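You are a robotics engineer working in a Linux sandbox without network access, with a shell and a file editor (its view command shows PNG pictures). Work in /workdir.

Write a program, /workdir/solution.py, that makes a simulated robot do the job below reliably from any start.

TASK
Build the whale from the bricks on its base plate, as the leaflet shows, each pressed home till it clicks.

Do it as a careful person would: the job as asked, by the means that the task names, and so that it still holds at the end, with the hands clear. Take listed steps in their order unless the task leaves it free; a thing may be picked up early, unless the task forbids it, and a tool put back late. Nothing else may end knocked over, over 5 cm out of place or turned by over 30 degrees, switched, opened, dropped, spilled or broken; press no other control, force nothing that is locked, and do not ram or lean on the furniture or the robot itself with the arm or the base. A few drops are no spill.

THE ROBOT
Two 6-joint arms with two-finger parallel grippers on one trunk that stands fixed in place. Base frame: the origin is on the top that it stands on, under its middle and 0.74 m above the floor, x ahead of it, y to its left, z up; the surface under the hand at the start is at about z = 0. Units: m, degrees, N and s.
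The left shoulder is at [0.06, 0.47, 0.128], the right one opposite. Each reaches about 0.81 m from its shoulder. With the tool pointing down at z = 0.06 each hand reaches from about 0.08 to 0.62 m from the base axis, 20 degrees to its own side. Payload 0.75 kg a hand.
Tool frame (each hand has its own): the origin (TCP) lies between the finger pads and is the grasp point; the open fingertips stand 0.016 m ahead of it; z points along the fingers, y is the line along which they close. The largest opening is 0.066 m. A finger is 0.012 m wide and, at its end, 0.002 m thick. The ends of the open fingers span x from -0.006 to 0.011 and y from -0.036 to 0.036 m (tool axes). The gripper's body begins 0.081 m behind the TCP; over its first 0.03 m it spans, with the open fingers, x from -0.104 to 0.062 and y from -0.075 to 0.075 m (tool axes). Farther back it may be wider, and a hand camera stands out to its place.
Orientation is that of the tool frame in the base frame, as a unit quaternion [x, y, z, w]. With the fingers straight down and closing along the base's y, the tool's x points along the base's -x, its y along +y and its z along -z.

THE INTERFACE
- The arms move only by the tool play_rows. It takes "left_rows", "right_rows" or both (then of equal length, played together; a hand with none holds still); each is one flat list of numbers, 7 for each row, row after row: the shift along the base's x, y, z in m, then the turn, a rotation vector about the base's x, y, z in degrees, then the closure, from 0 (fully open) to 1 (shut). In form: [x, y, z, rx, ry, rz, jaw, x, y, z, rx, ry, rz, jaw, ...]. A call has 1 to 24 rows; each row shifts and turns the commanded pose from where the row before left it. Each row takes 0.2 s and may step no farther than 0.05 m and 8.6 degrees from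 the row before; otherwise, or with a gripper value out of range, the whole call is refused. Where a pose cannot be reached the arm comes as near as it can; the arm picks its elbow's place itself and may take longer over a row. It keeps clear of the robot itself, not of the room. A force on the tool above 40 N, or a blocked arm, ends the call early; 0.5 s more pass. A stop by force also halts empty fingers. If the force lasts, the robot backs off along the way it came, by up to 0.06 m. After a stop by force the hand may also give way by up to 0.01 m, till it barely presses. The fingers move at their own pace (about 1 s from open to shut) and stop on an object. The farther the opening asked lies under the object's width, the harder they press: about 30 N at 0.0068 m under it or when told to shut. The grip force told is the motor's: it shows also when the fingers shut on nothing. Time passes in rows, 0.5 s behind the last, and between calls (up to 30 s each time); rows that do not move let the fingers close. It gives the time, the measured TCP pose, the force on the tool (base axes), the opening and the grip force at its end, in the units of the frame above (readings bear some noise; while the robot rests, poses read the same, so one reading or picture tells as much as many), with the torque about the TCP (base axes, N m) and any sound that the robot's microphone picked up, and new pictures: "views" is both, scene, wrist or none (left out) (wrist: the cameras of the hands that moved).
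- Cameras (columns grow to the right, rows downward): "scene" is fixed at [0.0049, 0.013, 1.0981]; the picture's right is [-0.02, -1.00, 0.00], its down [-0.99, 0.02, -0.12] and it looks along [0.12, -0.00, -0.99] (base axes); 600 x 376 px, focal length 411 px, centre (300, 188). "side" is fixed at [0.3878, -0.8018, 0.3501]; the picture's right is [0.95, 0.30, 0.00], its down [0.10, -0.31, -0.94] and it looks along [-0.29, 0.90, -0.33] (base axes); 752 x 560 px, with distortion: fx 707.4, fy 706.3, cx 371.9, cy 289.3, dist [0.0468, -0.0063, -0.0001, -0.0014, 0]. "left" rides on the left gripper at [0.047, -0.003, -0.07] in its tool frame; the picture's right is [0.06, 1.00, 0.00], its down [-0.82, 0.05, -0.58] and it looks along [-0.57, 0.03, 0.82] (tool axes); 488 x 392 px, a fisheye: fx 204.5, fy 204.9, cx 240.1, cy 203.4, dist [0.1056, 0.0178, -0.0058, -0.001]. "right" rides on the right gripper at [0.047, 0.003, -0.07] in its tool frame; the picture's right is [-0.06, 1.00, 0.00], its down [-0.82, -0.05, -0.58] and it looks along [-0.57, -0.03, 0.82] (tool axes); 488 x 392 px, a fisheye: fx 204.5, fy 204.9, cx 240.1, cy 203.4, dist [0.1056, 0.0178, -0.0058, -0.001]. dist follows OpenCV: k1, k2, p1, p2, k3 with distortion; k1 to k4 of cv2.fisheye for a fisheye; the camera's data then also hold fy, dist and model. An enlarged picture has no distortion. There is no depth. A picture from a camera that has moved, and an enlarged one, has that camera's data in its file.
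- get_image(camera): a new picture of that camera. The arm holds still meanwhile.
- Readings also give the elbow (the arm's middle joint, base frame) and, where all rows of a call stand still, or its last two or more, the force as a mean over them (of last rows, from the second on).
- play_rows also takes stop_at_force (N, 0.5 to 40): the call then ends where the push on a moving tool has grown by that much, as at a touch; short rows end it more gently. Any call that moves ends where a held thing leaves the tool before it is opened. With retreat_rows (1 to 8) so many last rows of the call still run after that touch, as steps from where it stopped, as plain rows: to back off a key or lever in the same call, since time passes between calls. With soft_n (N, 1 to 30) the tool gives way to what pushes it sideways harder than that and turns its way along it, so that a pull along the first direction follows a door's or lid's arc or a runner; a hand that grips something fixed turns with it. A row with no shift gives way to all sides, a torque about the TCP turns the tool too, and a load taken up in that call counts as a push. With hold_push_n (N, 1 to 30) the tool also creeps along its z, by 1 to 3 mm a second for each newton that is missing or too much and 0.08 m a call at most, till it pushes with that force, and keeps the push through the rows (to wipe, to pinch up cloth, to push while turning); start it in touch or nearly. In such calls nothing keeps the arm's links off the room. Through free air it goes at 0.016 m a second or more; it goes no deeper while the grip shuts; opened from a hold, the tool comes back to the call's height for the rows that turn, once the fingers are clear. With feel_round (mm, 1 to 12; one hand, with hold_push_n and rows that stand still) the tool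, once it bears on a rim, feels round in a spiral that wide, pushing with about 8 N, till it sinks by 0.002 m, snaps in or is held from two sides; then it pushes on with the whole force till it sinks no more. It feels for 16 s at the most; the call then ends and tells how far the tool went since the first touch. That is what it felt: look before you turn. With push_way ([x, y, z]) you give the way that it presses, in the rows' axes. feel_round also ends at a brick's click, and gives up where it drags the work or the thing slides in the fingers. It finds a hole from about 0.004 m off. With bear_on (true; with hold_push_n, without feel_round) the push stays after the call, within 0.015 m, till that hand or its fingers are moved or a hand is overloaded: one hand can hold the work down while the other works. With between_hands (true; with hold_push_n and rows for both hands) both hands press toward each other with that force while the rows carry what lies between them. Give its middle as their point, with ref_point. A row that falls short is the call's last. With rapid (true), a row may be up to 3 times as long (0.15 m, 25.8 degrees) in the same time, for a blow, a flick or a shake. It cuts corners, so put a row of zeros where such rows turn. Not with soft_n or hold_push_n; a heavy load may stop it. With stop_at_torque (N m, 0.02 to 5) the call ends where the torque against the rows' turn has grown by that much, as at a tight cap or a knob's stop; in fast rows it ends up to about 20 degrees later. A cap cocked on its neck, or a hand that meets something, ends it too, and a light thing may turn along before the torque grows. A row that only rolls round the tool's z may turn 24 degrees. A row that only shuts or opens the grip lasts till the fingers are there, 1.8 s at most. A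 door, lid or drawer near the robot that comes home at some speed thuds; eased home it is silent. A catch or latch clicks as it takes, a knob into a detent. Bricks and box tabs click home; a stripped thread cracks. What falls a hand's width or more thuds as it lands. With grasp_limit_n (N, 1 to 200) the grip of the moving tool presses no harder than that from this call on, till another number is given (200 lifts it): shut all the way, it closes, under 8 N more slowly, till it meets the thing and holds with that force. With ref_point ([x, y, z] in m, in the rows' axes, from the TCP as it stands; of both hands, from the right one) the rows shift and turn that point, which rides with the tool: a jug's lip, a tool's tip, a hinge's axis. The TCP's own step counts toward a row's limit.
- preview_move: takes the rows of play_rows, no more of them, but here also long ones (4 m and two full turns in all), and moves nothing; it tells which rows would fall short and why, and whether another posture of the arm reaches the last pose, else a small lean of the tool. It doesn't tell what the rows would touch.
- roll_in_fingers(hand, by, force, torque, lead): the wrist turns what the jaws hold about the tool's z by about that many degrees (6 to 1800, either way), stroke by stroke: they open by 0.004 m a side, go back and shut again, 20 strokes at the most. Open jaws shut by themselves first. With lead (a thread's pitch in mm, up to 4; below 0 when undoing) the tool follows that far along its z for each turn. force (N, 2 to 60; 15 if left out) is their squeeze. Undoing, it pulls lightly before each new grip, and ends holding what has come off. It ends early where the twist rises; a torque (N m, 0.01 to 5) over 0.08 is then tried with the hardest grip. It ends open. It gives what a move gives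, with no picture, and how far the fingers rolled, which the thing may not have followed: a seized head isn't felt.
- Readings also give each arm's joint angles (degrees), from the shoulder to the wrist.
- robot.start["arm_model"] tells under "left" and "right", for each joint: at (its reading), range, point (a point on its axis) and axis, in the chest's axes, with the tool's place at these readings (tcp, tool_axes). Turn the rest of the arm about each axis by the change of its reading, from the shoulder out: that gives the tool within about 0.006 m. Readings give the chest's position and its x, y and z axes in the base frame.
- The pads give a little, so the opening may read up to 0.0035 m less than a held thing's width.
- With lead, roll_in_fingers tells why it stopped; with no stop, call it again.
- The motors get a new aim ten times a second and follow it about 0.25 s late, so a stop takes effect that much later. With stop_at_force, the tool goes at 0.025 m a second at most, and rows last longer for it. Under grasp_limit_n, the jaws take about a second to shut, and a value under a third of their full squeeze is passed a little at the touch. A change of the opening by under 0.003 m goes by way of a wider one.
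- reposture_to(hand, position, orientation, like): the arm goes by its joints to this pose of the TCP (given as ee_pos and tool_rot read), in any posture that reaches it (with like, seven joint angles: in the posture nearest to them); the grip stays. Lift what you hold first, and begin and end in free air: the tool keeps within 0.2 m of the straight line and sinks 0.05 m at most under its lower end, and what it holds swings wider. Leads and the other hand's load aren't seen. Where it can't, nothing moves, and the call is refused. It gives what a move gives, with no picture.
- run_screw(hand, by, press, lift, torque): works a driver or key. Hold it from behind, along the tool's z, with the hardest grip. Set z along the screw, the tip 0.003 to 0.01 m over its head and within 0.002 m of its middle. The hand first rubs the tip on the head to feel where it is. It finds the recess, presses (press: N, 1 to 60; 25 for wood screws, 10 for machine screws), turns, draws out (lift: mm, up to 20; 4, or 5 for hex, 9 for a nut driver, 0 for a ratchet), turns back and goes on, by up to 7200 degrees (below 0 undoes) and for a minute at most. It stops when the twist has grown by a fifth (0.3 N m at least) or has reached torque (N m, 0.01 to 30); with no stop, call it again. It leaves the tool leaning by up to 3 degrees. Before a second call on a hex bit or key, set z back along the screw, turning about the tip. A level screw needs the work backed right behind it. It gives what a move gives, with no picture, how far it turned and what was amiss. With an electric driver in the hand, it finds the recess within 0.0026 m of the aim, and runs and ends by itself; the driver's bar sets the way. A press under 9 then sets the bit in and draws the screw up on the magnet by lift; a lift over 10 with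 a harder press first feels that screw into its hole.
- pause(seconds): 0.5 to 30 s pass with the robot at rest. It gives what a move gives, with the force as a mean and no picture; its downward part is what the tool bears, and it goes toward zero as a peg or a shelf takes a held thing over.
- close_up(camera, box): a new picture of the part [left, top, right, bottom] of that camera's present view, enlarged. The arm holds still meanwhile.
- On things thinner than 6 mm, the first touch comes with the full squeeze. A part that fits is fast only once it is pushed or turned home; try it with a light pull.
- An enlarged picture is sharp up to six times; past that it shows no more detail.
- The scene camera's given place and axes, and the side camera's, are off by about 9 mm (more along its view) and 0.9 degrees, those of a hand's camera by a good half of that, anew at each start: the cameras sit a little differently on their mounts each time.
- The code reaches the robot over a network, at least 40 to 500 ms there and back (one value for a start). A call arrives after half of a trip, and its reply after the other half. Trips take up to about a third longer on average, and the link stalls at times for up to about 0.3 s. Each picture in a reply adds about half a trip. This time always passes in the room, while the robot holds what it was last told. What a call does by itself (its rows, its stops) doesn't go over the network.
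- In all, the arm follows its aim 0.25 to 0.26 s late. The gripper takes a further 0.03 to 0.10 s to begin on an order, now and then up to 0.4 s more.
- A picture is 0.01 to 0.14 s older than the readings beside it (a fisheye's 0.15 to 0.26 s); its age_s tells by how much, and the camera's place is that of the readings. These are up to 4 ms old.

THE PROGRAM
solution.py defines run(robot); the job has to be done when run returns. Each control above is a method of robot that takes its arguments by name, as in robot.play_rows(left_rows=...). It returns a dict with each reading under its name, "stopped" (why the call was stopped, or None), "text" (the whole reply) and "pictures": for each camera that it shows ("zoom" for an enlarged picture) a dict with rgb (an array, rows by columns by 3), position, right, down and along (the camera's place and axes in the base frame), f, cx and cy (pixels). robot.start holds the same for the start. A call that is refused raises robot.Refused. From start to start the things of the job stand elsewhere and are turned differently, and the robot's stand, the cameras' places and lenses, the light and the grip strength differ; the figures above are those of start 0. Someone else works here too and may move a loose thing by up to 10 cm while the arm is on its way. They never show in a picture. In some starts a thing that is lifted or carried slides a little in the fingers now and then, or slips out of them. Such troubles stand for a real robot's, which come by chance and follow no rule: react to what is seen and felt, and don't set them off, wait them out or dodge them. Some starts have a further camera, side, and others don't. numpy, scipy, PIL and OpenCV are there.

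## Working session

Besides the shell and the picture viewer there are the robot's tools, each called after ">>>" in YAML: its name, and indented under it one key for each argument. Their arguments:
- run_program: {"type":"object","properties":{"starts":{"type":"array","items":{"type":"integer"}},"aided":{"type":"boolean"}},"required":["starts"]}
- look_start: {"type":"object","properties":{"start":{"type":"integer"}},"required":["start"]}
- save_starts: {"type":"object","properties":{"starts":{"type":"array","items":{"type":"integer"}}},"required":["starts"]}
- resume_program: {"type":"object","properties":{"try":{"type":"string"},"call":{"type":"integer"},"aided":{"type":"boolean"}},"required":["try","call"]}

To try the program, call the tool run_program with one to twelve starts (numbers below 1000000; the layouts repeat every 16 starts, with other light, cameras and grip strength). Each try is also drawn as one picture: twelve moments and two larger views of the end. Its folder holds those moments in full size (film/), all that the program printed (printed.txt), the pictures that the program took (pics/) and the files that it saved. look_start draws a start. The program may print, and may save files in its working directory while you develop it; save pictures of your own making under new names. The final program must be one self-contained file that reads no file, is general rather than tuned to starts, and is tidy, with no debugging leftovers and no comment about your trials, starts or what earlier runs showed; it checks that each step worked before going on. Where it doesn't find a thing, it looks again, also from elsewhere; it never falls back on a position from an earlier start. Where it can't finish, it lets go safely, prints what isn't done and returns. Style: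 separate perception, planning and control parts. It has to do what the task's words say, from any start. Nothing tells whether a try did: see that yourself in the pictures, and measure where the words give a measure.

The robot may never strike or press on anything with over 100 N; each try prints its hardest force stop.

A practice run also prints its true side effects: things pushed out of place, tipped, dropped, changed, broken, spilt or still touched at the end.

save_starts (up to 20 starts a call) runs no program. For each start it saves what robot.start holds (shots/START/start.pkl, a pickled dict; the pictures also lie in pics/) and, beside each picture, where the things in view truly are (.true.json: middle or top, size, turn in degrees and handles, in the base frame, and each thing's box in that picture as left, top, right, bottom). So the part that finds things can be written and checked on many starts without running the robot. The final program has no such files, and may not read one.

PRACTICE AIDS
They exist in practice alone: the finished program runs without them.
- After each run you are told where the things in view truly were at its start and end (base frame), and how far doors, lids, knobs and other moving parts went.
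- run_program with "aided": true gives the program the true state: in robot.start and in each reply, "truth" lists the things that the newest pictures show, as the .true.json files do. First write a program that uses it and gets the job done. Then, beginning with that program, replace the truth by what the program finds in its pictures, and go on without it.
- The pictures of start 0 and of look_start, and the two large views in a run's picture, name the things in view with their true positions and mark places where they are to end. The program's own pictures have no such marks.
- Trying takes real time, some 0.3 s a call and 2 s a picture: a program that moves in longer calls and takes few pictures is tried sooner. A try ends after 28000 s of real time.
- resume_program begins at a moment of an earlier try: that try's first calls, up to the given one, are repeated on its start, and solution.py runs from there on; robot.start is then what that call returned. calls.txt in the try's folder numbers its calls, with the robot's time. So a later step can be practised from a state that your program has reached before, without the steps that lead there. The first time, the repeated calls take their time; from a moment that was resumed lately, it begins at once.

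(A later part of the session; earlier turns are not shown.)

```bash
cd /workdir && cat src/e_table.py src/f_plan.py
```

```text
# =============================================================================
# Perception: the map of the table
# =============================================================================

class Table:
    """What is known of the table: the board, the base plate with the steps done on it, and the loose parts.

    The cameras disagree by some millimetres, so the whole map is shifted onto the view of the hand at work.
    """

    SAME_PLACE = 22 * MM

    def __init__(self):
        self.board = self.base = self.overview = None
        self.built, self.loose = [], []
        self.scene_shift = np.eye(4)
        self.slack = 55 * MM

    @property
    def assembly(self):
        return Body([(BASE_PLATE.shape, np.eye(4))] + [(step.kind.shape, step.seat) for step in self.built])

    def standing(self, place):
        """The pose of a thing that stands flat on whatever is under that place."""
        return upright(place, floor_at(self.board, place[:3, 3]))

    def parts_near(self, point, distance):
        return [part for part in self.loose if part.distance(point) < distance]

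    def candidates(self, kind):
        return sorted((part for part in self.loose if part.doubt(kind) < 0.7), key=lambda part: part.doubt(kind))

    def see_from_above(self, picture):
        """Take stock from the overhead picture."""
        picture.frame = self.scene_shift @ picture.frame
        board, score = find_board(picture)
        if score < FAIR_FIT:
            return
        self.board = upright(board, 0.0)
        fit = find_assembly(Ground(picture), self.assembly, self.base)
        hidden = None
        if fit.score > FAIR_FIT:
            self.base = self.standing(picture.frame @ fit.pose)
            hidden = cover((self.assembly, fit.pose, 3 * MM))
        self.overview = Ground(picture, hidden)
        self._update(self.overview, find_parts(self.overview, self.board, hidden))
        shot("scene", picture, (self.assembly, fit), *[(p.kind.body, Fit(inverse(picture.frame) @ p.pose, p.score)) for p in self.loose if p.kind], board=self.board, built=len(self.built))  #DBG
        log("scene board %.2f %s base %.2f %s" % (score, show(self.board), fit.score, show(self.base)), self.loose)  #DBG

    def see_base(self, picture, covers):
        """The fit of the base plate in a hand camera's picture, or None."""
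        hidden = cover(*covers)
        fit = find_assembly(Ground(picture, hidden), self.assembly, self.base, hidden)
        shot("base", picture, (self.assembly, fit), covers=[(_desc(b), p, m) for b, p, m in covers], base=self.base, board=self.board)  #DBG
        return fit if fit.score > FAIR_FIT else None

    def see_from_hand(self, picture, covers, middle, radius, base_fit=None):
        """Take stock of what a hand camera shows round `middle`. Returns the sightings, nearest first."""
        base = inverse(picture.frame) @ self.base if base_fit is None else base_fit.pose
        hidden = cover(*covers, (self.assembly, base, 4 * MM))
        ground = Ground(picture, hidden, [middle[:2] - radius - 0.06, middle[:2] + radius + 0.06])

        def wanted(point, whole):
            away = np.linalg.norm((point - middle)[:2])
            return away < (radius if whole or not self.parts_near(point, 45 * MM) else 45 * MM)

        sightings = find_parts(ground, self.board, hidden, wanted)
        sightings.sort(key=lambda part: part.distance(middle))
        seen = [(part.kind, part.pose) for part in sightings if part.known and part.whole]
        if base_fit is not None:
            seen.insert(0, (BASE_PLATE, picture.frame @ base))
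        self.register(seen)
        self._update(ground, sightings)
        shot("scan", picture, *[(p.kind.body, Fit(inverse(picture.frame) @ p.pose, p.score)) for p in sightings if p.kind], covers=[(_desc(b), p, m) for b, p, m in covers], base=self.base, board=self.board, built=len(self.built), middle=middle, radius=radius)  #DBG
        log("scan", sightings)  #DBG
        return sightings

    def register(self, seen):
        """Shift the map by the step that most of the seen (kind, pose) pairs agree on; a long one needs more."""
        mapped = [(part.kind, part.pose) for part in self.loose if part.known] + [(BASE_PLATE, self.base)]
        steps = np.array([(place - old)[:2, 3] for kind, place in seen for other, old in mapped
                          if other.shape.columns == kind.shape.columns and other.hue == kind.hue]).reshape(-1, 2)
        agree = np.linalg.norm(steps[:, None] - steps, axis=2) < 8 * MM
        merit = agree.sum(1) - np.linalg.norm(steps, axis=1) / self.slack
        if len(steps) and merit.max() > 0:
            shift = pose(np.r_[steps[agree[merit.argmax()]][0], 0])
            log("shift", shift[:2, 3] / MM, agree[merit.argmax()].sum())  #DBG
            self.board, self.base, self.scene_shift = shift @ self.board, shift @ self.base, shift @ self.scene_shift
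            for part in self.loose:
                part.pose = shift @ part.pose
            self.slack = 16 * MM
        if seen and seen[0][0] is BASE_PLATE:
            self.base = self.standing(seen[0][1])

    def _update(self, ground, sightings):
        self.loose = [part for part in self.loose if not ground.shows_bare(part.pose[:3, 3] + (0, 0, PLATE_H))]
        for sighting in sightings:
            same = self.parts_near(sighting.pose[:3, 3], self.SAME_PLACE if sighting.whole else 45 * MM)
            if sighting.whole or not same:
                self.loose = [part for part in self.loose if part not in same] + [sighting]

    def forget(self, part):
        self.loose = [other for other in self.loose if other is not part]

    def note(self, kind, place):
        """A part has been put down there."""
        self.loose.append(Sighting(place[:3, 3], np.array(COLOURS[kind.colour][1]), {kind: (2.0, place)}))


# =============================================================================
# Planning: what is in the way
# =============================================================================

LOOSE_TOP = Board.FLOOR + BRICK_H + STUD_H
HEADROOM = 14 * MM


def hand_down(x, y, z, yaw):
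    """Fingertip pose with the fingers straight down; at yaw 0 they close along y, the camera on the -x side."""
    return flat_pose(x, y, z, yaw) @ pose(rotation=np.diag([-1.0, 1.0, -1.0]))


def hand_yaw(tips):
    return np.arctan2(-tips[0, 1], tips[1, 1])


def lean_of(tips):
    """How the hand is turned from upright, as a rotation vector in its own axes."""
    return rotvec(hand_down(0, 0, 0, hand_yaw(tips))[:3, :3].T @ tips[:3, :3])


def raised(place, height):
    return pose((0, 0, height)) @ place


def hand_points(opening):
    """Points on the outside of the hand, in the fingertips' frame."""
    half = [(x, opening / 2 + TIP_THICK + TAPER_OUT * h, -h)
            for h in np.array([0, 3, 6, 10, 15, 22, 32, 45, 60]) * MM
            for x in (-TIP_HALF - TAPER_FAR * h, 0, TIP_HALF + TAPER_NEAR * h)]
    half += [(x, min(opening / 2, PITCH + 3 * MM), 0) for x in (-TIP_HALF, TIP_HALF)]
    half += [(0.062, 0.02, -0.074), (0.035, 0.02, -0.074), (0.062, 0.03, -0.097), (0.025, 0.075, -0.097),
             (-0.025, 0.075, -0.097), (0.0, 0.075, -0.097), (-0.04, 0.045, -0.097), (-0.07, 0.027, -0.097),
             (-0.104, 0.025, -0.097), (-0.104, 0.0, -0.097)]
    return np.r_[half, np.multiply(half, (1, -1, 1))]


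class Obstacles:
    """Upright boxes with rounded corners that stand on the table: (pose, half sizes, corner radius, top)."""

    def __init__(self, boxes):
        places, halves, radii, tops = zip(*boxes)
        self.back = np.array([inverse(upright(place))[:2] for place in places])
        self.half, self.radius, self.top = np.array(halves), np.array(radii), np.array(tops)

    def gaps(self, points):
        """Sideways distance of each point from each box."""
        beyond = np.abs(np.einsum("nij,...j->...ni", self.back[..., :2], points[..., :2]) + self.back[..., 3])
        beyond -= self.half
        return np.linalg.norm(np.maximum(beyond, 0), axis=-1) + np.minimum(beyond.max(-1), 0) - self.radius

    def room(self, points):
        """The least clearance of a set of points; height above a box counts for more than distance from it."""
        return np.maximum(self.gaps(points), 3 * (points[..., 2:] - self.top)).min((-1, -2))

    def lift_over(self, points, margin):
        """How far a set of points has to rise to pass over all boxes that are nearer than the margin."""
        return np.where(self.gaps(points) < margin, self.top - points[..., 2:], -1.0).max((-1, -2))


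def part_box(shape, place):
    radius = shape.half[0] if shape.form == "round" else 0.0
    return place, shape.half - radius, radius, place[2, 3] + shape.height + STUD_H


def assembly_boxes(table):
    return [part_box(shape, table.base @ seat) for shape, seat in table.assembly.members]


def low_obstacles(table, reaches, apart_from=None):
    """The whale, the loose parts, the board's rim and the feet of the arms."""
    boxes = [] if isinstance(apart_from, Body) else assembly_boxes(table)
    for part in table.loose:
        if part is not apart_from:
            shape = part.kind.shape if part.known else BLUE_2X2.shape
            boxes.append(part_box(shape, table.standing(part.pose)))
    for axis, sign in itertools.product((0, 1), (-1, 1)):
        middle, half = np.zeros(3), Board.HALF.copy()
        middle[axis], half[axis] = sign * (half[axis] - Board.RIM_WIDTH / 2), Board.RIM_WIDTH / 2
        boxes.append((table.board @ pose(middle), half, 0.0, Board.RIM_TOP))
    return Obstacles(boxes + [(pose(reach.shoulder), (0, 0), 0.1, 0.015) for reach in reaches])


def tall_obstacles(table, reaches):
    """The leaflet, which leans back behind the board, the robot's mast and the columns of its arms."""
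    boxes = [(pose((x, 0, 0)), (0, 0), radius, top) for x, radius, top in (
        (0, 0.048, 0.065), (0, 0.032, 0.11), (-0.008, 0.023, 0.135), (-0.02, 0.023, 0.17), (-0.06, 0.045, 1.0))]
    boxes += [(pose(reach.shoulder), (0, 0), radius, top) for reach in reaches
              for radius, top in ((0.062, 0.075), (0.048, 0.18))]
    for top in np.arange(0.02, 0.29, 0.02):
        front = Board.HALF[1] + 14 * MM + 0.5 * (top - 0.01)
        boxes.append((table.board @ pose((0, front + 0.1, 0)), (0.26, 0.1), 0.0, top))
    return Obstacles(boxes)


class Reach:
    """Where an arm can hold its hand upright."""

    MOST_TWIST = 163 * DEG
    NEAREST = 0.125

    def __init__(self, chain):
        self.shoulder = chain.shoulder
        wrist = chain.points[4]
        self.length = np.linalg.norm(chain.points[2] - self.shoulder) + np.linalg.norm(wrist - chain.points[2])
        self.hand = np.linalg.norm(chain.tool[:3, 3] - wrist) + TIP_AHEAD

    def bearing(self, point):
        return np.arctan2(point[..., 1] - self.shoulder[1], point[..., 0] - self.shoulder[0])

    def spare(self, point):
        """How much farther the arm could stretch with the fingertips at that point; below 0 where it can't."""
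        radius = np.linalg.norm((point - self.shoulder)[..., :2], axis=-1)
        farthest = np.sqrt(np.maximum(self.length ** 2 - (point[..., 2] + self.hand - self.shoulder[2]) ** 2, 0))
        outwards = self.bearing(point) * np.sign(self.shoulder[1])
        return np.where((radius < self.NEAREST) | (outwards < -135 * DEG) | (outwards > 50 * DEG), -1.0, farthest - radius)

    def under_wrist(self, tips):
        """Where the fingertips would be if the hand were set upright about its wrist."""
        return tips[..., :3, 3] - self.hand * (tips[..., :3, 2] + (0, 0, 1))

    def twist(self, tips):
        return wrap(hand_yaw(tips) - self.bearing(tips[:3, 3]))

    def towards(self, point, spare):
        """The point, or the nearest one to it that the arm reaches with so much to spare."""
        short = spare - self.spare(point)
        return point - unit((point - self.shoulder) * (1, 1, 0)) * short if 0 < short < 1 else point


# =============================================================================
# Planning: grasps, places to put a part down, and routes
# =============================================================================

class Grasp:
    """A way to take a part: the fingertips' pose in its frame. Only a plain grasp serves to seat the part."""

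    OPENINGS = np.array([46, 42, 38]) * MM

    def __init__(self, tips, oddities):
        self.tips, self.oddities, self.plain = tips, oddities, oddities == 0
        self.opening = self.OPENINGS[0]

    def fit_in(self, place, obstacles):
        """Choose the opening that leaves most room on both sides of the fingers, and return that room."""
        rooms = [min(obstacles.room(apply(place @ self.tips, hand_points(opening))), opening / 2 - PITCH)
                 for opening in self.OPENINGS]
        self.opening = self.OPENINGS[np.argmax(rooms)]
        return max(rooms)


def grasps_of(shape, plain_only=False):
    """Across the part's width. The odd ones lean, or sit off its middle, high up, or askew on a round part."""
    turns = np.arange(0, 360, 90 if shape.columns == 2 and shape.form != "slope" else 180)
    skews = (0, 22.5, 45, 67.5) if shape.form == "round" else (0,)
    if shape.height > PLATE_H:
        spots = [(0, shape.height - 11 * MM), (-7 * MM * (shape.form == "slope"), shape.height - 4 * MM)]
    else:
        spots = [(0, 2.4 * MM)]
    if shape.columns > 2:
        spots += [(sign * (shape.half[0] - 12 * MM), spots[0][1]) for sign in (-1, 1)]
    grasps = []
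    for turn, skew, lean, spot in itertools.product(turns, skews, (0, -20, 20), spots):
        oddities = (skew != 0) + 2 * (lean != 0) + (spot != spots[0])
        if oddities == 0 or not plain_only:
            tips = hand_down(spot[0], 0, spot[1] + 0.7 * MM * (lean != 0), (turn + skew) * DEG)
            grasps.append(Grasp(tips @ pose(rotation=rot((0, lean * DEG, 0))), oddities))
    return grasps


class Planner:
    """Weighs the ways to do a step. A cost is infinite where a thing can't be done."""

    LEAST_ROOM = 2.0 * MM
    MOST_STRAIN = 1.6
    HOVER = 35 * MM

    def __init__(self, table, reaches):
        self.table, self.reaches = table, reaches
        self.low, self.tall = low_obstacles(table, reaches), tall_obstacles(table, reaches)

    def strain(self, reach, tips):
        """The cost of working with the hand there: for a stretched arm, a twisted wrist and tall things close by."""
        spare = reach.spare(reach.under_wrist(raised(tips, 25 * MM)))
        twist = abs(reach.twist(tips))
        if spare < 3 * MM or twist > reach.MOST_TWIST:
            return np.inf
        room = self.tall.room(apply(tips, hand_points(Grasp.OPENINGS[0])))
        if room < 2 * MM:
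            return np.inf
        return 3 * max(1 - spare / (55 * MM), 0) ** 2 + 0.1 * twist + 1.5 * max(1 - room / (30 * MM), 0) ** 2

    def seating(self, reach, step, grip):
        """The cost of seating a part that is held at `grip` (fingertips in its frame), and the seat's best turn."""
        options = []
        for turn in np.arange(0, 2 * np.pi - 1e-3, step.kind.shape.symmetry):
            seat = step.seat @ flat_pose(0, 0, 0, turn)
            if abs((inverse(step.seat) @ seat @ grip)[1, 1]) > 0.9:
                options.append((self.strain(reach, self.table.base @ seat @ grip), seat))
        return min(options, key=lambda option: option[0], default=(np.inf, step.seat))

    def best_seater(self, step):
        """The least cost of seating the step's part, with the arm and the grip that have it."""
        grips = [grasp.tips for grasp in grasps_of(step.kind.shape, plain_only=True)]
        return min(((self.seating(reach, step, grip)[0], reach, grip) for reach in self.reaches for grip in grips),
                   key=lambda option: option[0])

    def taking(self, reach, grasp, place, obstacles, wanted_room=LEAST_ROOM):
        cost = self.strain(reach, place @ grasp.tips)
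        if cost == np.inf:
            return cost
        room = grasp.fit_in(place, obstacles)
        return cost + 2 * max(1 - room / (6 * MM), 0) ** 2 if room >= wanted_room else np.inf

    def fetching(self, step, part, reaches, relay_cost, wanted_room):
        """The best way to take the part: (arm's reach, grasp, whether it goes straight to its seat), or None."""
        obstacles = low_obstacles(self.table, self.reaches, part)
        place = self.table.standing(part.pose)
        by_relay = relay_cost + self.best_seater(step)[0]
        best, best_cost = None, np.inf
        for reach in reaches:
            for grasp in grasps_of(step.kind.shape):
                direct = self.seating(reach, step, grasp.tips)[0] if grasp.plain else np.inf
                cost = min(direct, by_relay + 0.3 * grasp.oddities)
                cost += self.taking(reach, grasp, place, obstacles, wanted_room)
                if cost < best_cost:
                    best, best_cost = (reach, grasp, direct <= by_relay), cost
        return best

    def viewpoint(self, point, reaches):
        """The arm and hand pose for a look at whatever lies at that point; None where there is none."""
        options = []
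        for reach, yaw in itertools.product(reaches, np.arange(-180, 180, 45) * DEG):
            for back in (0.0, 0.04, 0.08):
                at = np.r_[point[:2] - back * np.array([np.cos(yaw), np.sin(yaw)]), LOOSE_TOP + self.HOVER]
                tips = hand_down(*reach.towards(at, 15 * MM), yaw)
                options.append((self.strain(reach, tips) + 30 * np.linalg.norm((tips[:3, 3] - point)[:2]), reach, tips))
        cost, reach, tips = min(options, key=lambda option: option[0])
        return (reach, tips) if cost < np.inf else (None, None)

    def free_spot(self, step, grip, giver, taker, origin):
        """Where the giver can put down a part that it holds at `grip` so that the taker can take it to its seat."""
        shape = step.kind.shape
        spots = np.array([(x, y, 0.0) for x in np.arange(0.04, 0.5, 0.012) for y in np.arange(-0.4, 0.41, 0.012)])
        spare = np.minimum(*(reach.spare(spots + (0, 0, 0.04)) for reach in (giver, taker)))
        room = np.minimum(self.low.room(spots[:, None]), self.tall.room(spots[:, None] + (0, 0, 0.1)) - 0.05)
        rough = (3 * np.maximum(1 - spare / (55 * MM), 0) ** 2 + np.linalg.norm((spots - origin)[:, :2], axis=1)
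                 + 6 * np.maximum(1 - room / (shape.half[0] + 22 * MM), 0) ** 2)
        rough[(spare < 3 * MM) | (room < PITCH + 4 * MM)] = np.inf
        grasps = [grasp for grasp in grasps_of(shape, True) if self.seating(taker, step, grasp.tips)[0] < np.inf]
        best, best_cost = None, np.inf
        for index in np.argsort(rough)[:60:2]:
            for yaw in np.arange(0, 360, 30) * DEG:
                place = self.table.standing(flat_pose(*spots[index], yaw))
                outline = np.r_[apply(place, ring_round(shape)), apply(place @ grip, hand_points(44 * MM))]
                room = self.low.room(outline)
                cost = (0.3 * rough[index] + self.strain(giver, place @ grip) + 6 * max(1 - room / (18 * MM), 0) ** 2)
                if room > 4 * MM and cost < best_cost:
                    cost += min((self.taking(taker, grasp, place, self.low) for grasp in grasps), default=0.0)
                    if cost < best_cost:
                        best, best_cost = place, cost
        return best

    def better_place_for_base(self, steps, allowed):
        """A shift of the base plate that brings the seats of these steps into easier reach, or None."""
        def cost_at(shift):
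            table = copy.copy(self.table)
            table.base = pose(shift) @ table.base
            planner = Planner(table, self.reaches)
            return max(min(planner.best_seater(step)[0], 10) for step in steps) + 10 * np.linalg.norm(shift)

        cost = cost_at(np.zeros(3))
        if cost < self.MOST_STRAIN:
            return None
        others = low_obstacles(self.table, self.reaches, self.table.assembly)
        feet = apply(self.table.base, ring_round(BASE_PLATE.shape))
        shifts = [length * way for length in np.arange(15 * MM, allowed + MM, 15 * MM) for way in circle(12)[0]
                  if others.room(feet + np.linspace(0.3, 1, 4)[:, None, None] * length * way).min() > 3 * MM]
        best = min(shifts, key=cost_at, default=None)
        return best if best is not None and cost_at(best) < cost - 0.3 else None

    def dragging(self, shift):
        """The arm and the pose for its shut fingertips, between four studs, to drag the base plate by the shift."""
        best, best_cost = (None, None), np.inf
        for column, row, turn in itertools.product(range(-4, 5), range(-2, 3), range(4)):
            tips = self.table.base @ hand_down(column * PITCH, row * PITCH, PLATE_H, turn * np.pi / 2)
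            lead = tips[:3, 3] - self.table.base[:3, 3]
            if self.low.room(apply(raised(tips, STUD_H + 4 * MM), hand_points(0.0))) > 8 * MM:
                for reach in self.reaches:
                    cost = (self.strain(reach, tips) + self.strain(reach, pose(shift) @ tips)
                            + 30 * abs(np.cross(unit(shift), lead)[2]) - 10 * lead @ unit(shift))
                    if cost < best_cost:
                        best, best_cost = (reach, tips), cost
        return best

    def route(self, reach, start, goal, points):
        """Fingertip poses from start to goal, above all that is low and clear of all that is tall.

        `points` outline the hand and its load in the fingertips' frame.
        """
        ends = start[:3, 3], goal[:3, 3]
        twists = reach.twist(start), reach.twist(goal)
        whale = Obstacles(assembly_boxes(self.table))
        vias = [np.mean(ends, 0)] + [np.array([x, y, 0]) for x in np.arange(0.12, 0.4, 0.06)
                                     for y in reach.shoulder[1] * np.arange(0, 0.9, 0.125)]
        best, best_cost = None, np.inf
        for via in vias:
            marks = np.r_[0, np.cumsum([np.linalg.norm((via - end)[:2]) for end in ends])] + (0, 1e-6, 2e-6)
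            if marks[-1] > best_cost:
                continue
            count = int(max(marks[-1] / 0.025, abs(twists[1] - twists[0]) / (6 * DEG))) + 2
            way = np.linspace(0, marks[-1], count)
            path = np.array([np.interp(way, marks, values) for values in zip(ends[0], via, ends[1])]).T
            yaws = reach.bearing(path) + np.linspace(*twists, count)
            leans = np.linspace(lean_of(start), lean_of(goal), count)
            places = np.array([hand_down(x, y, 0, yaw) @ pose(rotation=rot(lean))
                               for (x, y, _), yaw, lean in zip(path, yaws, leans)])
            swept = np.array([apply(place, points) for place in places])
            needed = np.maximum(whale.lift_over(swept, 12 * MM), LOOSE_TOP - swept[..., 2].min(1)) + HEADROOM
            needed = (needed - np.maximum(np.abs(way[:, None] - way) - 0.02, 0)).max(1)
            places[:, 2, 3] = heights = np.maximum(needed, np.linspace(ends[0][2], ends[1][2], count))
            room = self.tall.room(swept + heights[:, None, None] * (0, 0, 1))
            wanted = np.minimum(30 * MM, np.minimum(room[0] + way / 2, room[-1] + way[::-1] / 2))
            cost = (marks[-1] + np.abs(np.diff(heights)).sum() + 20 * np.maximum(wanted - room, 0).max()
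                    + 30 * np.maximum(2 * MM - reach.spare(reach.under_wrist(places)), 0).max())
            if cost < best_cost:
                best, best_cost = list(places), cost
        return best + [goal]
```

```bash
cd /workdir && cat src/g_arm.py src/z_debug.py
```

```text
# =============================================================================
# Control: one arm
# =============================================================================

class Setback(Exception):
    """Something did not go as planned."""


class Arm:
    """Moves the fingertips of one arm, allowing for the joints' offsets, friction and softness."""

    PLAY = np.array([0.28, 0.65, 0.35, 0.12, 0.15, 0.3]) * DEG
    FINEST = np.array([0.02, 0.04, 0.04, 0.04, 0.04, 0.1]) * DEG
    STIFFNESS = np.array([43, 265, 227, 10, 37, 10.4])
    SAG = np.array([0, 1.85, 1.8, 0, 0, 0]) * DEG
    SHOULDER, SHOULDER_AND_WRIST = 1, [1, 3, 4, 5]
    ROW_SHIFT, ROW_TURN, MOST_ROWS = 0.048, 8.4 * DEG, 24

    def __init__(self, robot, side):
        self.robot, self.side = robot, side
        self.chain = Chain(robot.start, side)
        self.reach = Reach(self.chain)
        self.calibration = Calibration(self.chain)
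        self.lens = Picture(robot.start["pictures"][side])
        self.told_mount = inverse(self.chain.forward(self.chain.home)[0]) @ self.lens.frame
        self.mount = self.told_mount
        self.load = self.held = None
        self.clicked = self.pressing = False
        self._read(robot.start)
        self.aim = self.joints
        self.set_opening(self.opening)

    # --- state ---------------------------------------------------------------

    def _read(self, reply):
        tcp = pose(reply[self.side + "_ee_pos"], Rotation.from_quat(reply[self.side + "_tool_rot"]).as_matrix())
        guess = np.array(reply[self.side + "_joint angles"])[Chain.JOINTS] * DEG
        self.joints = self.chain.solve(tcp @ TCP_TO_TIPS, guess)[0]
        self.opening = reply[self.side + "_grip_width"]
        self._listen(reply)
        self.force = np.array(reply[self.side + "_force"])  #DBG
        STATE["clock"] = reply["clock"]  #DBG

    def _listen(self, reply):
        self.clicked |= any(line.startswith("heard") and "click" in line for line in reply["text"].splitlines())
        if "heard" in reply["text"]: log(*[l for l in reply["text"].splitlines() if "heard" in l])  #DBG

    def tips_at(self, joints):
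        return self.chain.forward(joints + self.calibration.offsets)[0]

    @property
    def tips(self):
        return self.tips_at(self.joints)

    @property
    def camera(self):
        return self.tips @ self.mount

    @property
    def grips_a_part(self):
        return self.closure == 1 and abs(self.opening - 2 * PITCH) < 5 * MM

    def outline(self):
        """Points round the hand and the part in it, in the fingertips' frame."""
        points = hand_points(max(self.opening, (1 - self.closure) * OPEN_WIDTH))
        return points if self.load is None else np.r_[points, apply(self.held, ring_round(self.load.shape))]

    def joints_for(self, tips, near):
        offsets = self.calibration.offsets
        return self.chain.solve(tips, near + offsets)[0] - offsets

    def trimmed(self, tips, near):
        """Joint angles that give the place and heading of `tips` by shoulder and wrist alone.

        These joints are the easiest to move by a fraction of a millimetre; the hand leans a little for it.
        """
        joints, free = near.copy(), np.ix_([0, 1, 2, 5], self.SHOULDER_AND_WRIST)
        for _ in range(2):
            now, jacobian = self.chain.forward(joints + self.calibration.offsets)
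            joints[self.SHOULDER_AND_WRIST] += np.linalg.solve(jacobian[free], difference(tips, now)[[0, 1, 2, 5]])
        return joints

    # --- rows ----------------------------------------------------------------

    def _aims(self, path):
        """The motors' aims along a path of joint angles: a turning joint is led by the play that friction leaves."""
        aims, last, lead, idle = [], self.joints, np.zeros(6), np.zeros(6)
        for joints in path:
            turning = np.abs(joints - last) > self.FINEST
            idle = np.where(turning, 0, idle + 1)
            lead = np.where(turning, np.sign(joints - last) * self.PLAY, lead * (idle < 2))
            last = np.where(turning, joints, last)
            aims.append(joints + lead)
        return aims

    def _command(self, aim):
        """The pose to command for an aim: shoulder and elbow sag in proportion to their levers."""
        return self.chain.forward(aim + self.SAG * self.chain.forward(aim)[1][2])[0] @ inverse(TCP_TO_TIPS)

    def _play(self, aims, pressing=False, **options):
        """Play one row for each aim. In free air, a part of the miss that is left corrects the aim as it is known."""
        places = [self._command(aim) for aim in [self.aim] + aims]
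        rows = []
        for here, there in zip(places, places[1:]):
            step = difference(there, here)
            count = 1 + int(max(np.linalg.norm(step[:3]) / self.ROW_SHIFT, np.linalg.norm(step[3:]) / self.ROW_TURN))
            rows += [[*(step[:3] / count), *(step[3:] / count / DEG), self.closure]] * count
        before = (self.joints, self.aim)  #DBG
        self.pressing = False
        for batch in np.array_split(rows, 1 + (len(rows) - 1) // self.MOST_ROWS):
            reply = self.robot.play_rows(**{self.side + "_rows": batch.ravel().tolist()}, **options)
            self._read(reply)
            self.aim = self.joints
            if reply["stopped"]:
                raise Setback("the %s arm was stopped: %s" % (self.side, reply["stopped"]))
            if self.load is not None and not self.grips_a_part:
                raise Setback("the %s slipped out of the fingers" % self.load.name)
        self.pressing = pressing
        self.aim = aims[-1] if pressing else self.joints + np.clip(0.4 * (aims[-1] - self.joints), -self.PLAY, self.PLAY)
        STATE["moves"].append((self.side, STATE["clock"], before, np.array(aims), self.joints, pressing, self.force))  #DBG

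    # --- in free air ---------------------------------------------------------

    def follow(self, places, step=0.04):
        """Carry the fingertips through the poses, by straight pieces."""
        path, here = [self.joints], self.tips
        for there in places:
            change = difference(there, here)
            count = 1 + int(max(np.linalg.norm(change[:3]) / step, np.linalg.norm(change[3:]) / (7.5 * DEG)))
            for k in range(1, count + 1):
                path.append(self.joints_for(nudged(here, change * k / count), path[-1]))
            here = there
        self._play(self._aims(path[1:] + [path[-1]] * 2))
        log("  follow %s n%d miss %s F %s" % (self.side, len(path), show(difference(here, self.tips)), self.force))  #DBG

    def rise(self, height):
        self.follow([raised(self.tips, height)], 12 * MM)

    def trim(self, tips):
        self._play(self._aims([self.trimmed(tips, self.joints)] * 3))
        log("  trim miss %s" % show(difference(tips, self.tips)))  #DBG

    def set_opening(self, opening):
        """The fingers go to this opening with the next move."""
        self.closure = float(np.clip(1 - opening / OPEN_WIDTH, 0, 1))

    def grip(self, opening):
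        self.set_opening(opening)
        self._play([self.joints])

    # --- in touch ------------------------------------------------------------

    def _give(self, force):
        """How far past their places the joints have to be aimed for the fingertips to push down with that force."""
        jacobian = self.chain.forward(self.joints + self.calibration.offsets)[1]
        return -force * jacobian[2] / self.STIFFNESS * (0, 1, 1, 0, 0, 0)

    def hop(self, tips, force, lift=3 * MM):
        """Lift clear by the shoulder, shift by the wrist, and come down at `tips` with a light force."""
        goal = self.trimmed(tips, self.joints)
        clear, over = self.joints.copy(), self.trimmed(raised(tips, lift), goal)[self.SHOULDER]
        clear[self.SHOULDER] = min(clear[self.SHOULDER], over)
        above = goal.copy()
        above[self.SHOULDER] = clear[self.SHOULDER]
        aims = self._aims([clear] * (1 + self.pressing) + [above] * 3 + [(above + goal) / 2, goal])
        self._play(aims + [aims[-1] + self._give(force)], pressing=True)
        log("  hop way", (goal - clear) / DEG, "left", (goal - self.joints) / DEG, "F", self.force)  #DBG

    def press(self, force, travel):
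        """Push straight down with that force, on a thing that may give way by `travel`."""
        aim = self.trimmed(raised(self.tips, -travel), self.joints) + self._give(force)
        aim[self.SHOULDER] += self.PLAY[self.SHOULDER]
        self._play(list(np.linspace(self.aim, aim, 7)[1:]) + [aim], pressing=True)
        log("  press %.0f F" % force, self.force, "click", self.clicked)  #DBG

    def drag(self, shift, force):
        """Slide the fingertips along the table while they push down with that force."""
        start, path = self.tips, [self.joints]
        for share in np.linspace(0, 1, 2 + int(np.linalg.norm(shift) / (4 * MM)))[1:]:
            path.append(self.joints_for(pose(share * shift) @ start, path[-1]))
        self._play([aim + self._give(force) for aim in self._aims(path[1:] + path[-1:])], pressing=True)
        log("  drag miss", show(difference(pose(shift) @ start, self.tips)), self.force)  #DBG

    def relax(self):
        if self.pressing:
            self._play(list(np.linspace(self.aim, self.joints, 4)[1:]))

    # --- the hand's camera ---------------------------------------------------

    def look(self, points=None):
        """An enlarged picture of the given points (base frame), or of all that is under the hand."""
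        middle, half = self.lens.size * (0.5, 0.36), 122
        if points is not None:
            pixels = self.lens.project(apply(inverse(self.camera), points))
            low, high = np.maximum(pixels.min(0) - 6, 0), np.minimum(pixels.max(0) + 6, self.lens.size)
            half = np.clip((high - low).max() / 2, 42, half)
            middle = np.clip((low + high) / 2, half + 16, self.lens.size - half - 16)
        reply = self.robot.close_up(camera=self.side, box=[int(v) for v in np.r_[middle - half, middle + half]])
        self._listen(reply)
        picture = Picture(reply["pictures"]["zoom"])
        self.joints = self.chain.solve(picture.frame @ inverse(self.told_mount), self.joints)[0]
        picture.frame = self.camera
        return picture

    def covers(self, margin=0.7 * MM):
        """What the hand itself hides from its camera: the fingers and the part between them."""
        back = inverse(self.mount)
        fingers = [(Fingers(self.opening), back, margin)]
        return fingers if self.load is None else fingers + [(self.load.body, back @ self.held, margin)]

    def learn_from(self, fit, track=None, floor=None):
        """Correct the joints' offsets by a look at a flat thing; returns that thing's pose in the base frame."""
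        self.calibration.add(object() if track is None else track, self.joints, self.mount @ fit.pose, floor)
        return self.camera @ fit.pose

    def find_own_fingers(self):
        """Measure where the camera sits on the hand; returns the score of the match."""
        pictures = []
        for opening in (60 * MM, 30 * MM):
            self.grip(opening)
            span = apply(self.tips, [(0, -0.045, 0), (0, 0.045, 0), (0, 0, -0.02)])
            pictures.append((self.look(span), self.opening))
        place, score = find_fingertips(pictures, inverse(self.told_mount))
        shot("fingers", pictures[0][0], (Fingers(pictures[0][1]), Fit(place, score)))  #DBG
        log("fingers %.2f" % score, show(difference(inverse(place), self.told_mount)))  #DBG
        return inverse(place), score


import pickle
np.set_printoptions(linewidth=220, suppress=True, precision=2)
STATE = {"clock": 0, "shots": [], "log": [], "n": 0, "moves": [], "setbacks": 0, "most": 4, "until": 1500}
def log(*a): STATE["log"].append("%5.0f " % STATE["clock"] + " ".join(str(x) for x in a))
def show(p):
    if p is None: return "None"
    if np.ndim(p) == 1: return "(%.1f %.1f %.1f | %.1f %.1f %.1f)" % (*(p[:3] / MM), *(p[3:] / DEG))
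    down = p[2, 2] < 0
    return "(%.0f %.0f %.1f y%.0f t%.1f)" % (*(p[:3, 3] / MM), (hand_yaw(p) if down else yaw_of(p)) / DEG, np.arccos(min(abs(p[2, 2]), 1)) / DEG)
Sighting.__repr__ = lambda s: "%s%s %.2f %s" % ("" if s.whole else "~", s.kind.name if s.kind else "?", s.score, show(s.pose))
def _desc(b):
    if isinstance(b, Fingers): return b.gap * 2
    return [(s.columns, s.rows, s.height, s.form, p) for s, p in b.members]
def shot(tag, pic, *items, **extra):
    if getattr(pic, "shot", None) is None:
        pic.shot = dict(n=STATE["n"], tag=tag, jpg=cv2.imencode(".jpg", pic.rgb, [1, 93])[1], frame=pic.frame, focal=pic.focal, centre=pic.centre, model=pic.model, dist=pic.dist, items=[], extra=extra)
        STATE["shots"].append(pic.shot); STATE["n"] += 1
        log("  #%d %s" % (pic.shot["n"], tag))
    pic.shot["items"] += [(tag, _desc(b), f.pose, f.score) for b, f in items]
def save():
    open("log.txt", "w").write("\n".join(STATE["log"]) + "\n")
    pickle.dump(STATE["moves"], open("moves.pkl", "wb"))
    if STATE["shots"]:
        pickle.dump(STATE["shots"], open("shots%03d.pkl" % STATE["shots"][0]["n"], "wb")); STATE["shots"] = []
```

```bash
cd /workdir && sed -n 1,290p src/h_build.py
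```

```text
# =============================================================================
# Control: the job
# =============================================================================

def surroundings(place, shape, margin):
    """The corners of a box round a part."""
    low, high = np.r_[-shape.half - margin, 0], np.r_[shape.half + margin, shape.height + STUD_H]
    return apply(place, list(itertools.product(*zip(low, high))))


def studs_under(table, step):
    """The studs that the step's part is to grip, in its seat's frame."""
    studs = np.concatenate([apply(inverse(step.seat) @ seat, np.c_[shape.studs, np.full(len(shape.studs), shape.height)])
                            for shape, seat in table.assembly.members])
    return studs[(np.abs(studs) < np.r_[step.kind.shape.half, MM]).all(1)]


def side_step(table, step):
    """A shift in the base plate's frame that keeps the step's part off its neighbour while it comes down."""
    for other in table.built:
        way = step.seat[0, 3] - other.seat[0, 3]
        beside = other.seat[2, 3] + other.kind.shape.height > step.seat[2, 3] + MM
        lengths = [np.abs(apply(s.seat, s.kind.shape.corners)[:, 0] - s.seat[0, 3]).max() for s in (step, other)]
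        if beside and abs(way) < sum(lengths) + 3 * MM:
            return pose((np.sign(way) * 3 * MM, 0, 0))
    return np.eye(4)


class Builder:
    """Builds the whale step by step, checking each move with the cameras."""

    ATTEMPTS = 6
    RELAY_COST = 1.3
    LOOKOUTS = [(0.07, 0.24), (0.22, 0.47), (0.13, 0.07), (0.24, 0.26), (0.4, 0.46), (0.36, 0.22), (0.28, 0.05)]
    RESTING, ENTERED = STUD_H + 0.1 * MM, STUD_H - 0.5 * MM

    def __init__(self, robot):
        self.robot = robot
        self.arms = {arm.reach: arm for arm in (Arm(robot, "left"), Arm(robot, "right"))}
        self.table = Table()
        self.at_work = None
        self.wanted_room = Planner.LEAST_ROOM
        self.on_seat = False

    @property
    def planner(self):
        return Planner(self.table, list(self.arms))

    @property
    def clicked(self):
        return any(arm.clicked for arm in self.arms.values())

    def persist(self, action, *arguments):
        """Do something, and try again after a setback."""
        for attempt in range(self.ATTEMPTS):
            try:
                if attempt:
                    self.recover()
                return action(*arguments)
            except Setback as setback:
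                print("Setback:", setback)
                log("SETBACK", setback)  #DBG
                STATE["setbacks"] += 1  #DBG
                if STATE["setbacks"] >= STATE["most"]: break  #DBG
        raise Setback("too many setbacks")

    def build(self):
        for arm in self.arms.values():
            self.park(arm)
        self.persist(self.survey)
        self.choose_heading()
        for arm in self.arms.values():
            self.persist(self.calibrate, arm)
        self.persist(self.sweep, 0.85, lambda: sum(part.known for part in self.table.loose) >= len(LEAFLET))
        for step in LEAFLET:
            log("==== STEP", len(self.table.built), step.kind.name)  #DBG
            self.wanted_room, self.on_seat = Planner.LEAST_ROOM, False
            self.persist(self.add, step)
            self.table.built.append(step)
            save()  #DBG

    # --- getting about -------------------------------------------------------

    def park(self, arm):
        goal = hand_down(0.3, 1.02 * arm.reach.shoulder[1], 0.2, 0.0)
        if self.at_work is arm:
            self.travel(arm, goal)
            self.at_work = None
        elif np.linalg.norm(difference(goal, arm.tips)[:3]) > 0.03:
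            arm.follow([raised(arm.tips, max(0.2 - arm.tips[2, 3], 0)), goal])

    def travel(self, arm, goal):
        if self.at_work not in (None, arm):
            self.park(self.at_work)
        self.at_work = arm
        log("travel", arm.side, show(goal))  #DBG
        if STATE["clock"] > STATE["until"]: save(); raise SystemExit  #DBG
        arm.follow(self.planner.route(arm.reach, arm.tips, goal, arm.outline()), 0.045)
        if np.linalg.norm(difference(goal, arm.tips)[:3]) > 20 * MM:
            raise Setback("the %s hand did not get where it was sent" % arm.side)

    def recover(self):
        """Get the hand free and empty, and see what lies under it."""
        arm = self.at_work
        if arm is None:
            return
        load, arm.load = arm.load, None
        arm.relax()
        arm.grip((1 - arm.closure) * OPEN_WIDTH)
        if load is not None and arm.grips_a_part and not self.on_seat:
            arm.load = load
            arm.rise(25 * MM)
            self.put_down(arm, next(step for step in LEAFLET if step.kind is load), arm.reach)
        elif arm.grips_a_part:
            self.let_go(arm, 38 * MM, gently=True)
        else:
            arm.rise(max(LOOSE_TOP + Planner.HOVER - arm.tips[2, 3], 15 * MM))
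        arm.grip(OPEN_WIDTH)
        self.scan(arm)

    # --- taking stock --------------------------------------------------------

    def overhead_picture(self):
        """The scene camera's picture, with the work area put together from enlarged tiles."""
        zoom = 4
        data = dict(self.robot.get_image(camera="scene")["pictures"]["scene"])
        whole = Picture(data)
        mosaic = cv2.resize(whole.rgb, None, fx=zoom, fy=zoom, interpolation=cv2.INTER_CUBIC)
        area = np.array([(x, y, 0) for x in np.arange(-0.06, 0.53, 0.02) for y in np.arange(-0.52, 0.6, 0.02)])
        pixels = whole.project(apply(inverse(whole.frame), area))
        size = whole.size // zoom
        for corner in np.unique(pixels[whole.contains(pixels)] // size, axis=0).astype(int) * size:
            box = np.r_[corner, np.minimum(corner + size, whole.size)]
            tile = self.robot.close_up(camera="scene", box=box.tolist())["pictures"]["zoom"]["rgb"]
            piece = mosaic[box[1] * zoom:box[3] * zoom, box[0] * zoom:box[2] * zoom]
            tile = cv2.resize(tile, piece.shape[1::-1])
            piece[:] = np.clip(tile * (piece.mean((0, 1)) / np.maximum(tile.mean((0, 1)), 1)), 0, 255)
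        data.update({key: data[key] * zoom for key in ("f", "fy", "cx", "cy") if key in data}, rgb=mosaic)
        return Picture(data)

    def survey(self):
        """Map the table from above, with both arms out of the way."""
        if self.at_work is not None:
            self.park(self.at_work)
        self.table.see_from_above(self.overhead_picture())
        for arm in self.arms.values():
            if self.table.base is None:
                self.table.see_from_above(Picture(self.robot.get_image(camera=arm.side)["pictures"][arm.side]))
        if self.table.base is None:
            raise Setback("the base plate is not to be seen")

    def choose_heading(self):
        """The bare base plate is alike from both ends: point the whale so that its seats are easiest to reach."""
        options = []
        for _ in range(2):
            self.table.base = self.table.base @ flat_pose(0, 0, 0, np.pi)
            planner = self.planner
            options.append((sum(min(planner.best_seater(step)[0], 20) for step in LEAFLET), self.table.base))
        self.table.base = min(options, key=lambda option: option[0])[1]
        log("heading", [o[0] for o in options], show(self.table.base))  #DBG

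    def calibrate(self, arm):
        """Find the fingers against the plain board, then the joints' offsets from two looks at the base plate."""
        side, best = np.sign(arm.reach.shoulder[1]), 0.0
        for along, turn in ((0.3, 0), (0.2, 15), (0.26, -15)):
            self.travel(arm, hand_down(*apply(self.table.board, (-side * along, -0.02, 0.1)), (turn - side * 90) * DEG))
            mount, score = arm.find_own_fingers()
            if score > best:
                arm.mount, best = mount, score
            if best > 0.9:
                break
        if best < 0.6:
            raise Setback("the %s camera does not show its fingers" % arm.side)
        arm.set_opening(OPEN_WIDTH)
        track = object()
        for turn in (-25 * DEG, 25 * DEG):
            yaw = arm.reach.bearing(self.table.base[:3, 3]) + turn
            at = np.r_[self.table.base[:2, 3] - 0.02 * np.array([np.cos(yaw), np.sin(yaw)]), 0.1]
            self.travel(arm, hand_down(*arm.reach.towards(at, 40 * MM), yaw))
            picture = arm.look(surroundings(self.table.base, BASE_PLATE.shape, 60 * MM))
            fit = self.table.see_base(picture, arm.covers(2 * MM))
            if fit is None:
                self.survey()
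                raise Setback("the base plate is not where it was")
            base = arm.learn_from(fit, track, Board.FLOOR)
            picture.frame = arm.camera
            log("calib %.2f" % fit.score, show(base), arm.calibration.offsets / DEG)  #DBG
            self.table.see_from_hand(picture, arm.covers(2 * MM), base[:3, 3], 0.17, fit)

    def scan(self, arm, radius=0.13):
        """Map what lies round the hand; returns what was seen, nearest first."""
        picture = arm.look()
        middle = arm.tips[:3, 3]
        sightings = self.table.see_from_hand(picture, arm.covers(2 * MM), middle, radius)
        for part in sightings:
            part.inspected = part.whole and part.distance(middle) < 0.06
        return sightings

    def sweep(self, most_seen, done):
        """Scan the places of which the overhead camera sees at most that share, the worst first, till done."""
        overview, lookouts = self.table.overview, []
        for reach, (x, y) in itertools.product(self.arms, self.LOOKOUTS):
            point = np.array([x, y * np.sign(reach.shoulder[1]), 0.13])
            near = np.linalg.norm(overview.points[..., :2] - point[:2], axis=2) < 0.09
            lookouts.append((overview.bare[near].mean(), reach, point))
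        for seen, reach, point in sorted(lookouts, key=lambda lookout: lookout[0]):
            if done() or seen > most_seen:
                return
            planner = self.planner
            views = [hand_down(*point, yaw) for yaw in np.arange(-180, 180, 45) * DEG]
            self.arms[reach].set_opening(OPEN_WIDTH)
            self.travel(self.arms[reach], min(views, key=lambda tips: planner.strain(reach, tips)))
            self.scan(self.arms[reach], 0.17)

    def search(self, kind):
        """Look for a missing part from above, then with the hands."""
        self.survey()
        self.sweep(1.0, lambda: self.table.candidates(kind))
        if not self.table.candidates(kind):
            raise Setback("no %s is to be found" % kind.name)

    def bring_base_into_reach(self):
        """Drag the base plate a little if the arms can hardly reach the seats that are left."""
        steps = LEAFLET[len(self.table.built):]
        shift = self.planner.better_place_for_base(steps, 45 * MM)
        reach, tips = (None, None) if shift is None else self.planner.dragging(shift)
        if reach is None:
            return
        log("drag base", shift / MM)  #DBG
        arm, grip = self.arms[reach], inverse(self.table.base) @ tips
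        arm.set_opening(OPEN_WIDTH)
        self.look_down_on(arm, grip)
        tips = self.table.base @ grip
        arm.grip(0.0)
        arm.follow([raised(tips, arm.tips[2, 3] - tips[2, 3]), raised(tips, STUD_H + 4 * MM)], 10 * MM)
        arm.hop(tips, 2.0)
        arm.drag(shift, 3.0)
        arm.relax()
        self.table.base = pose(shift) @ self.table.base
        arm.set_opening(0.0)
        arm.rise(20 * MM)
        arm.set_opening(OPEN_WIDTH)
        self.look_down_on(arm, grip)

    # --- fetching a part -----------------------------------------------------

    def add(self, step):
        """Fetch the step's part, seat it and check it; after a setback, go on from where the part is."""
        if self.on_seat:
            _, reach, grip = self.planner.best_seater(step)
            arm = self.arms[reach]
            base = self.hover(arm, step, grip)[1]
        else:
            self.bring_base_into_reach()
            arm = self.fetch(step)
            base = self.seat(arm, step)
        self.make_sure(arm, step, base)

    def fetch(self, step):
        """Returns the arm that now holds the step's part; the other arm brings the part nearer if need be."""
        for relays in range(4):
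            arm, part, grasp, direct = self.find(step, self.RELAY_COST * 4 ** relays)
            self.take(arm, part, grasp)
            if direct:
                return arm
            self.put_down(arm, step, self.planner.best_seater(step)[1])
        raise Setback("the %s can't be brought to its seat" % step.kind.name)

    def find(self, step, relay_cost):
        """Bring a hand over a part of the step's kind and make sure of it. Returns how to take it."""
        table, arm = self.table, None
        for _ in range(10):
            if not table.candidates(step.kind):
                self.search(step.kind)
                arm = None
            part, planner = table.candidates(step.kind)[0], self.planner
            if arm is not None and part.inspected and part.distance(arm.tips[:3, 3]) < 0.06:
                plan = planner.fetching(step, part, [arm.reach], relay_cost, self.wanted_room)
                if plan is not None:
                    log("plan", arm.side, "open", plan[1].opening, "centred", plan[1].plain, "direct", plan[2])  #DBG
                    return arm, part, plan[1], plan[2]
            plan = None
            if part.known and part.kind.shape.columns == step.kind.shape.columns:
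                plan = planner.fetching(step, part, list(self.arms), relay_cost, self.wanted_room)
            if plan is None:
                reach, tips = planner.viewpoint(part.pose[:3, 3], list(self.arms))
            else:
                reach, tips = plan[0], table.standing(part.pose) @ plan[1].tips
```

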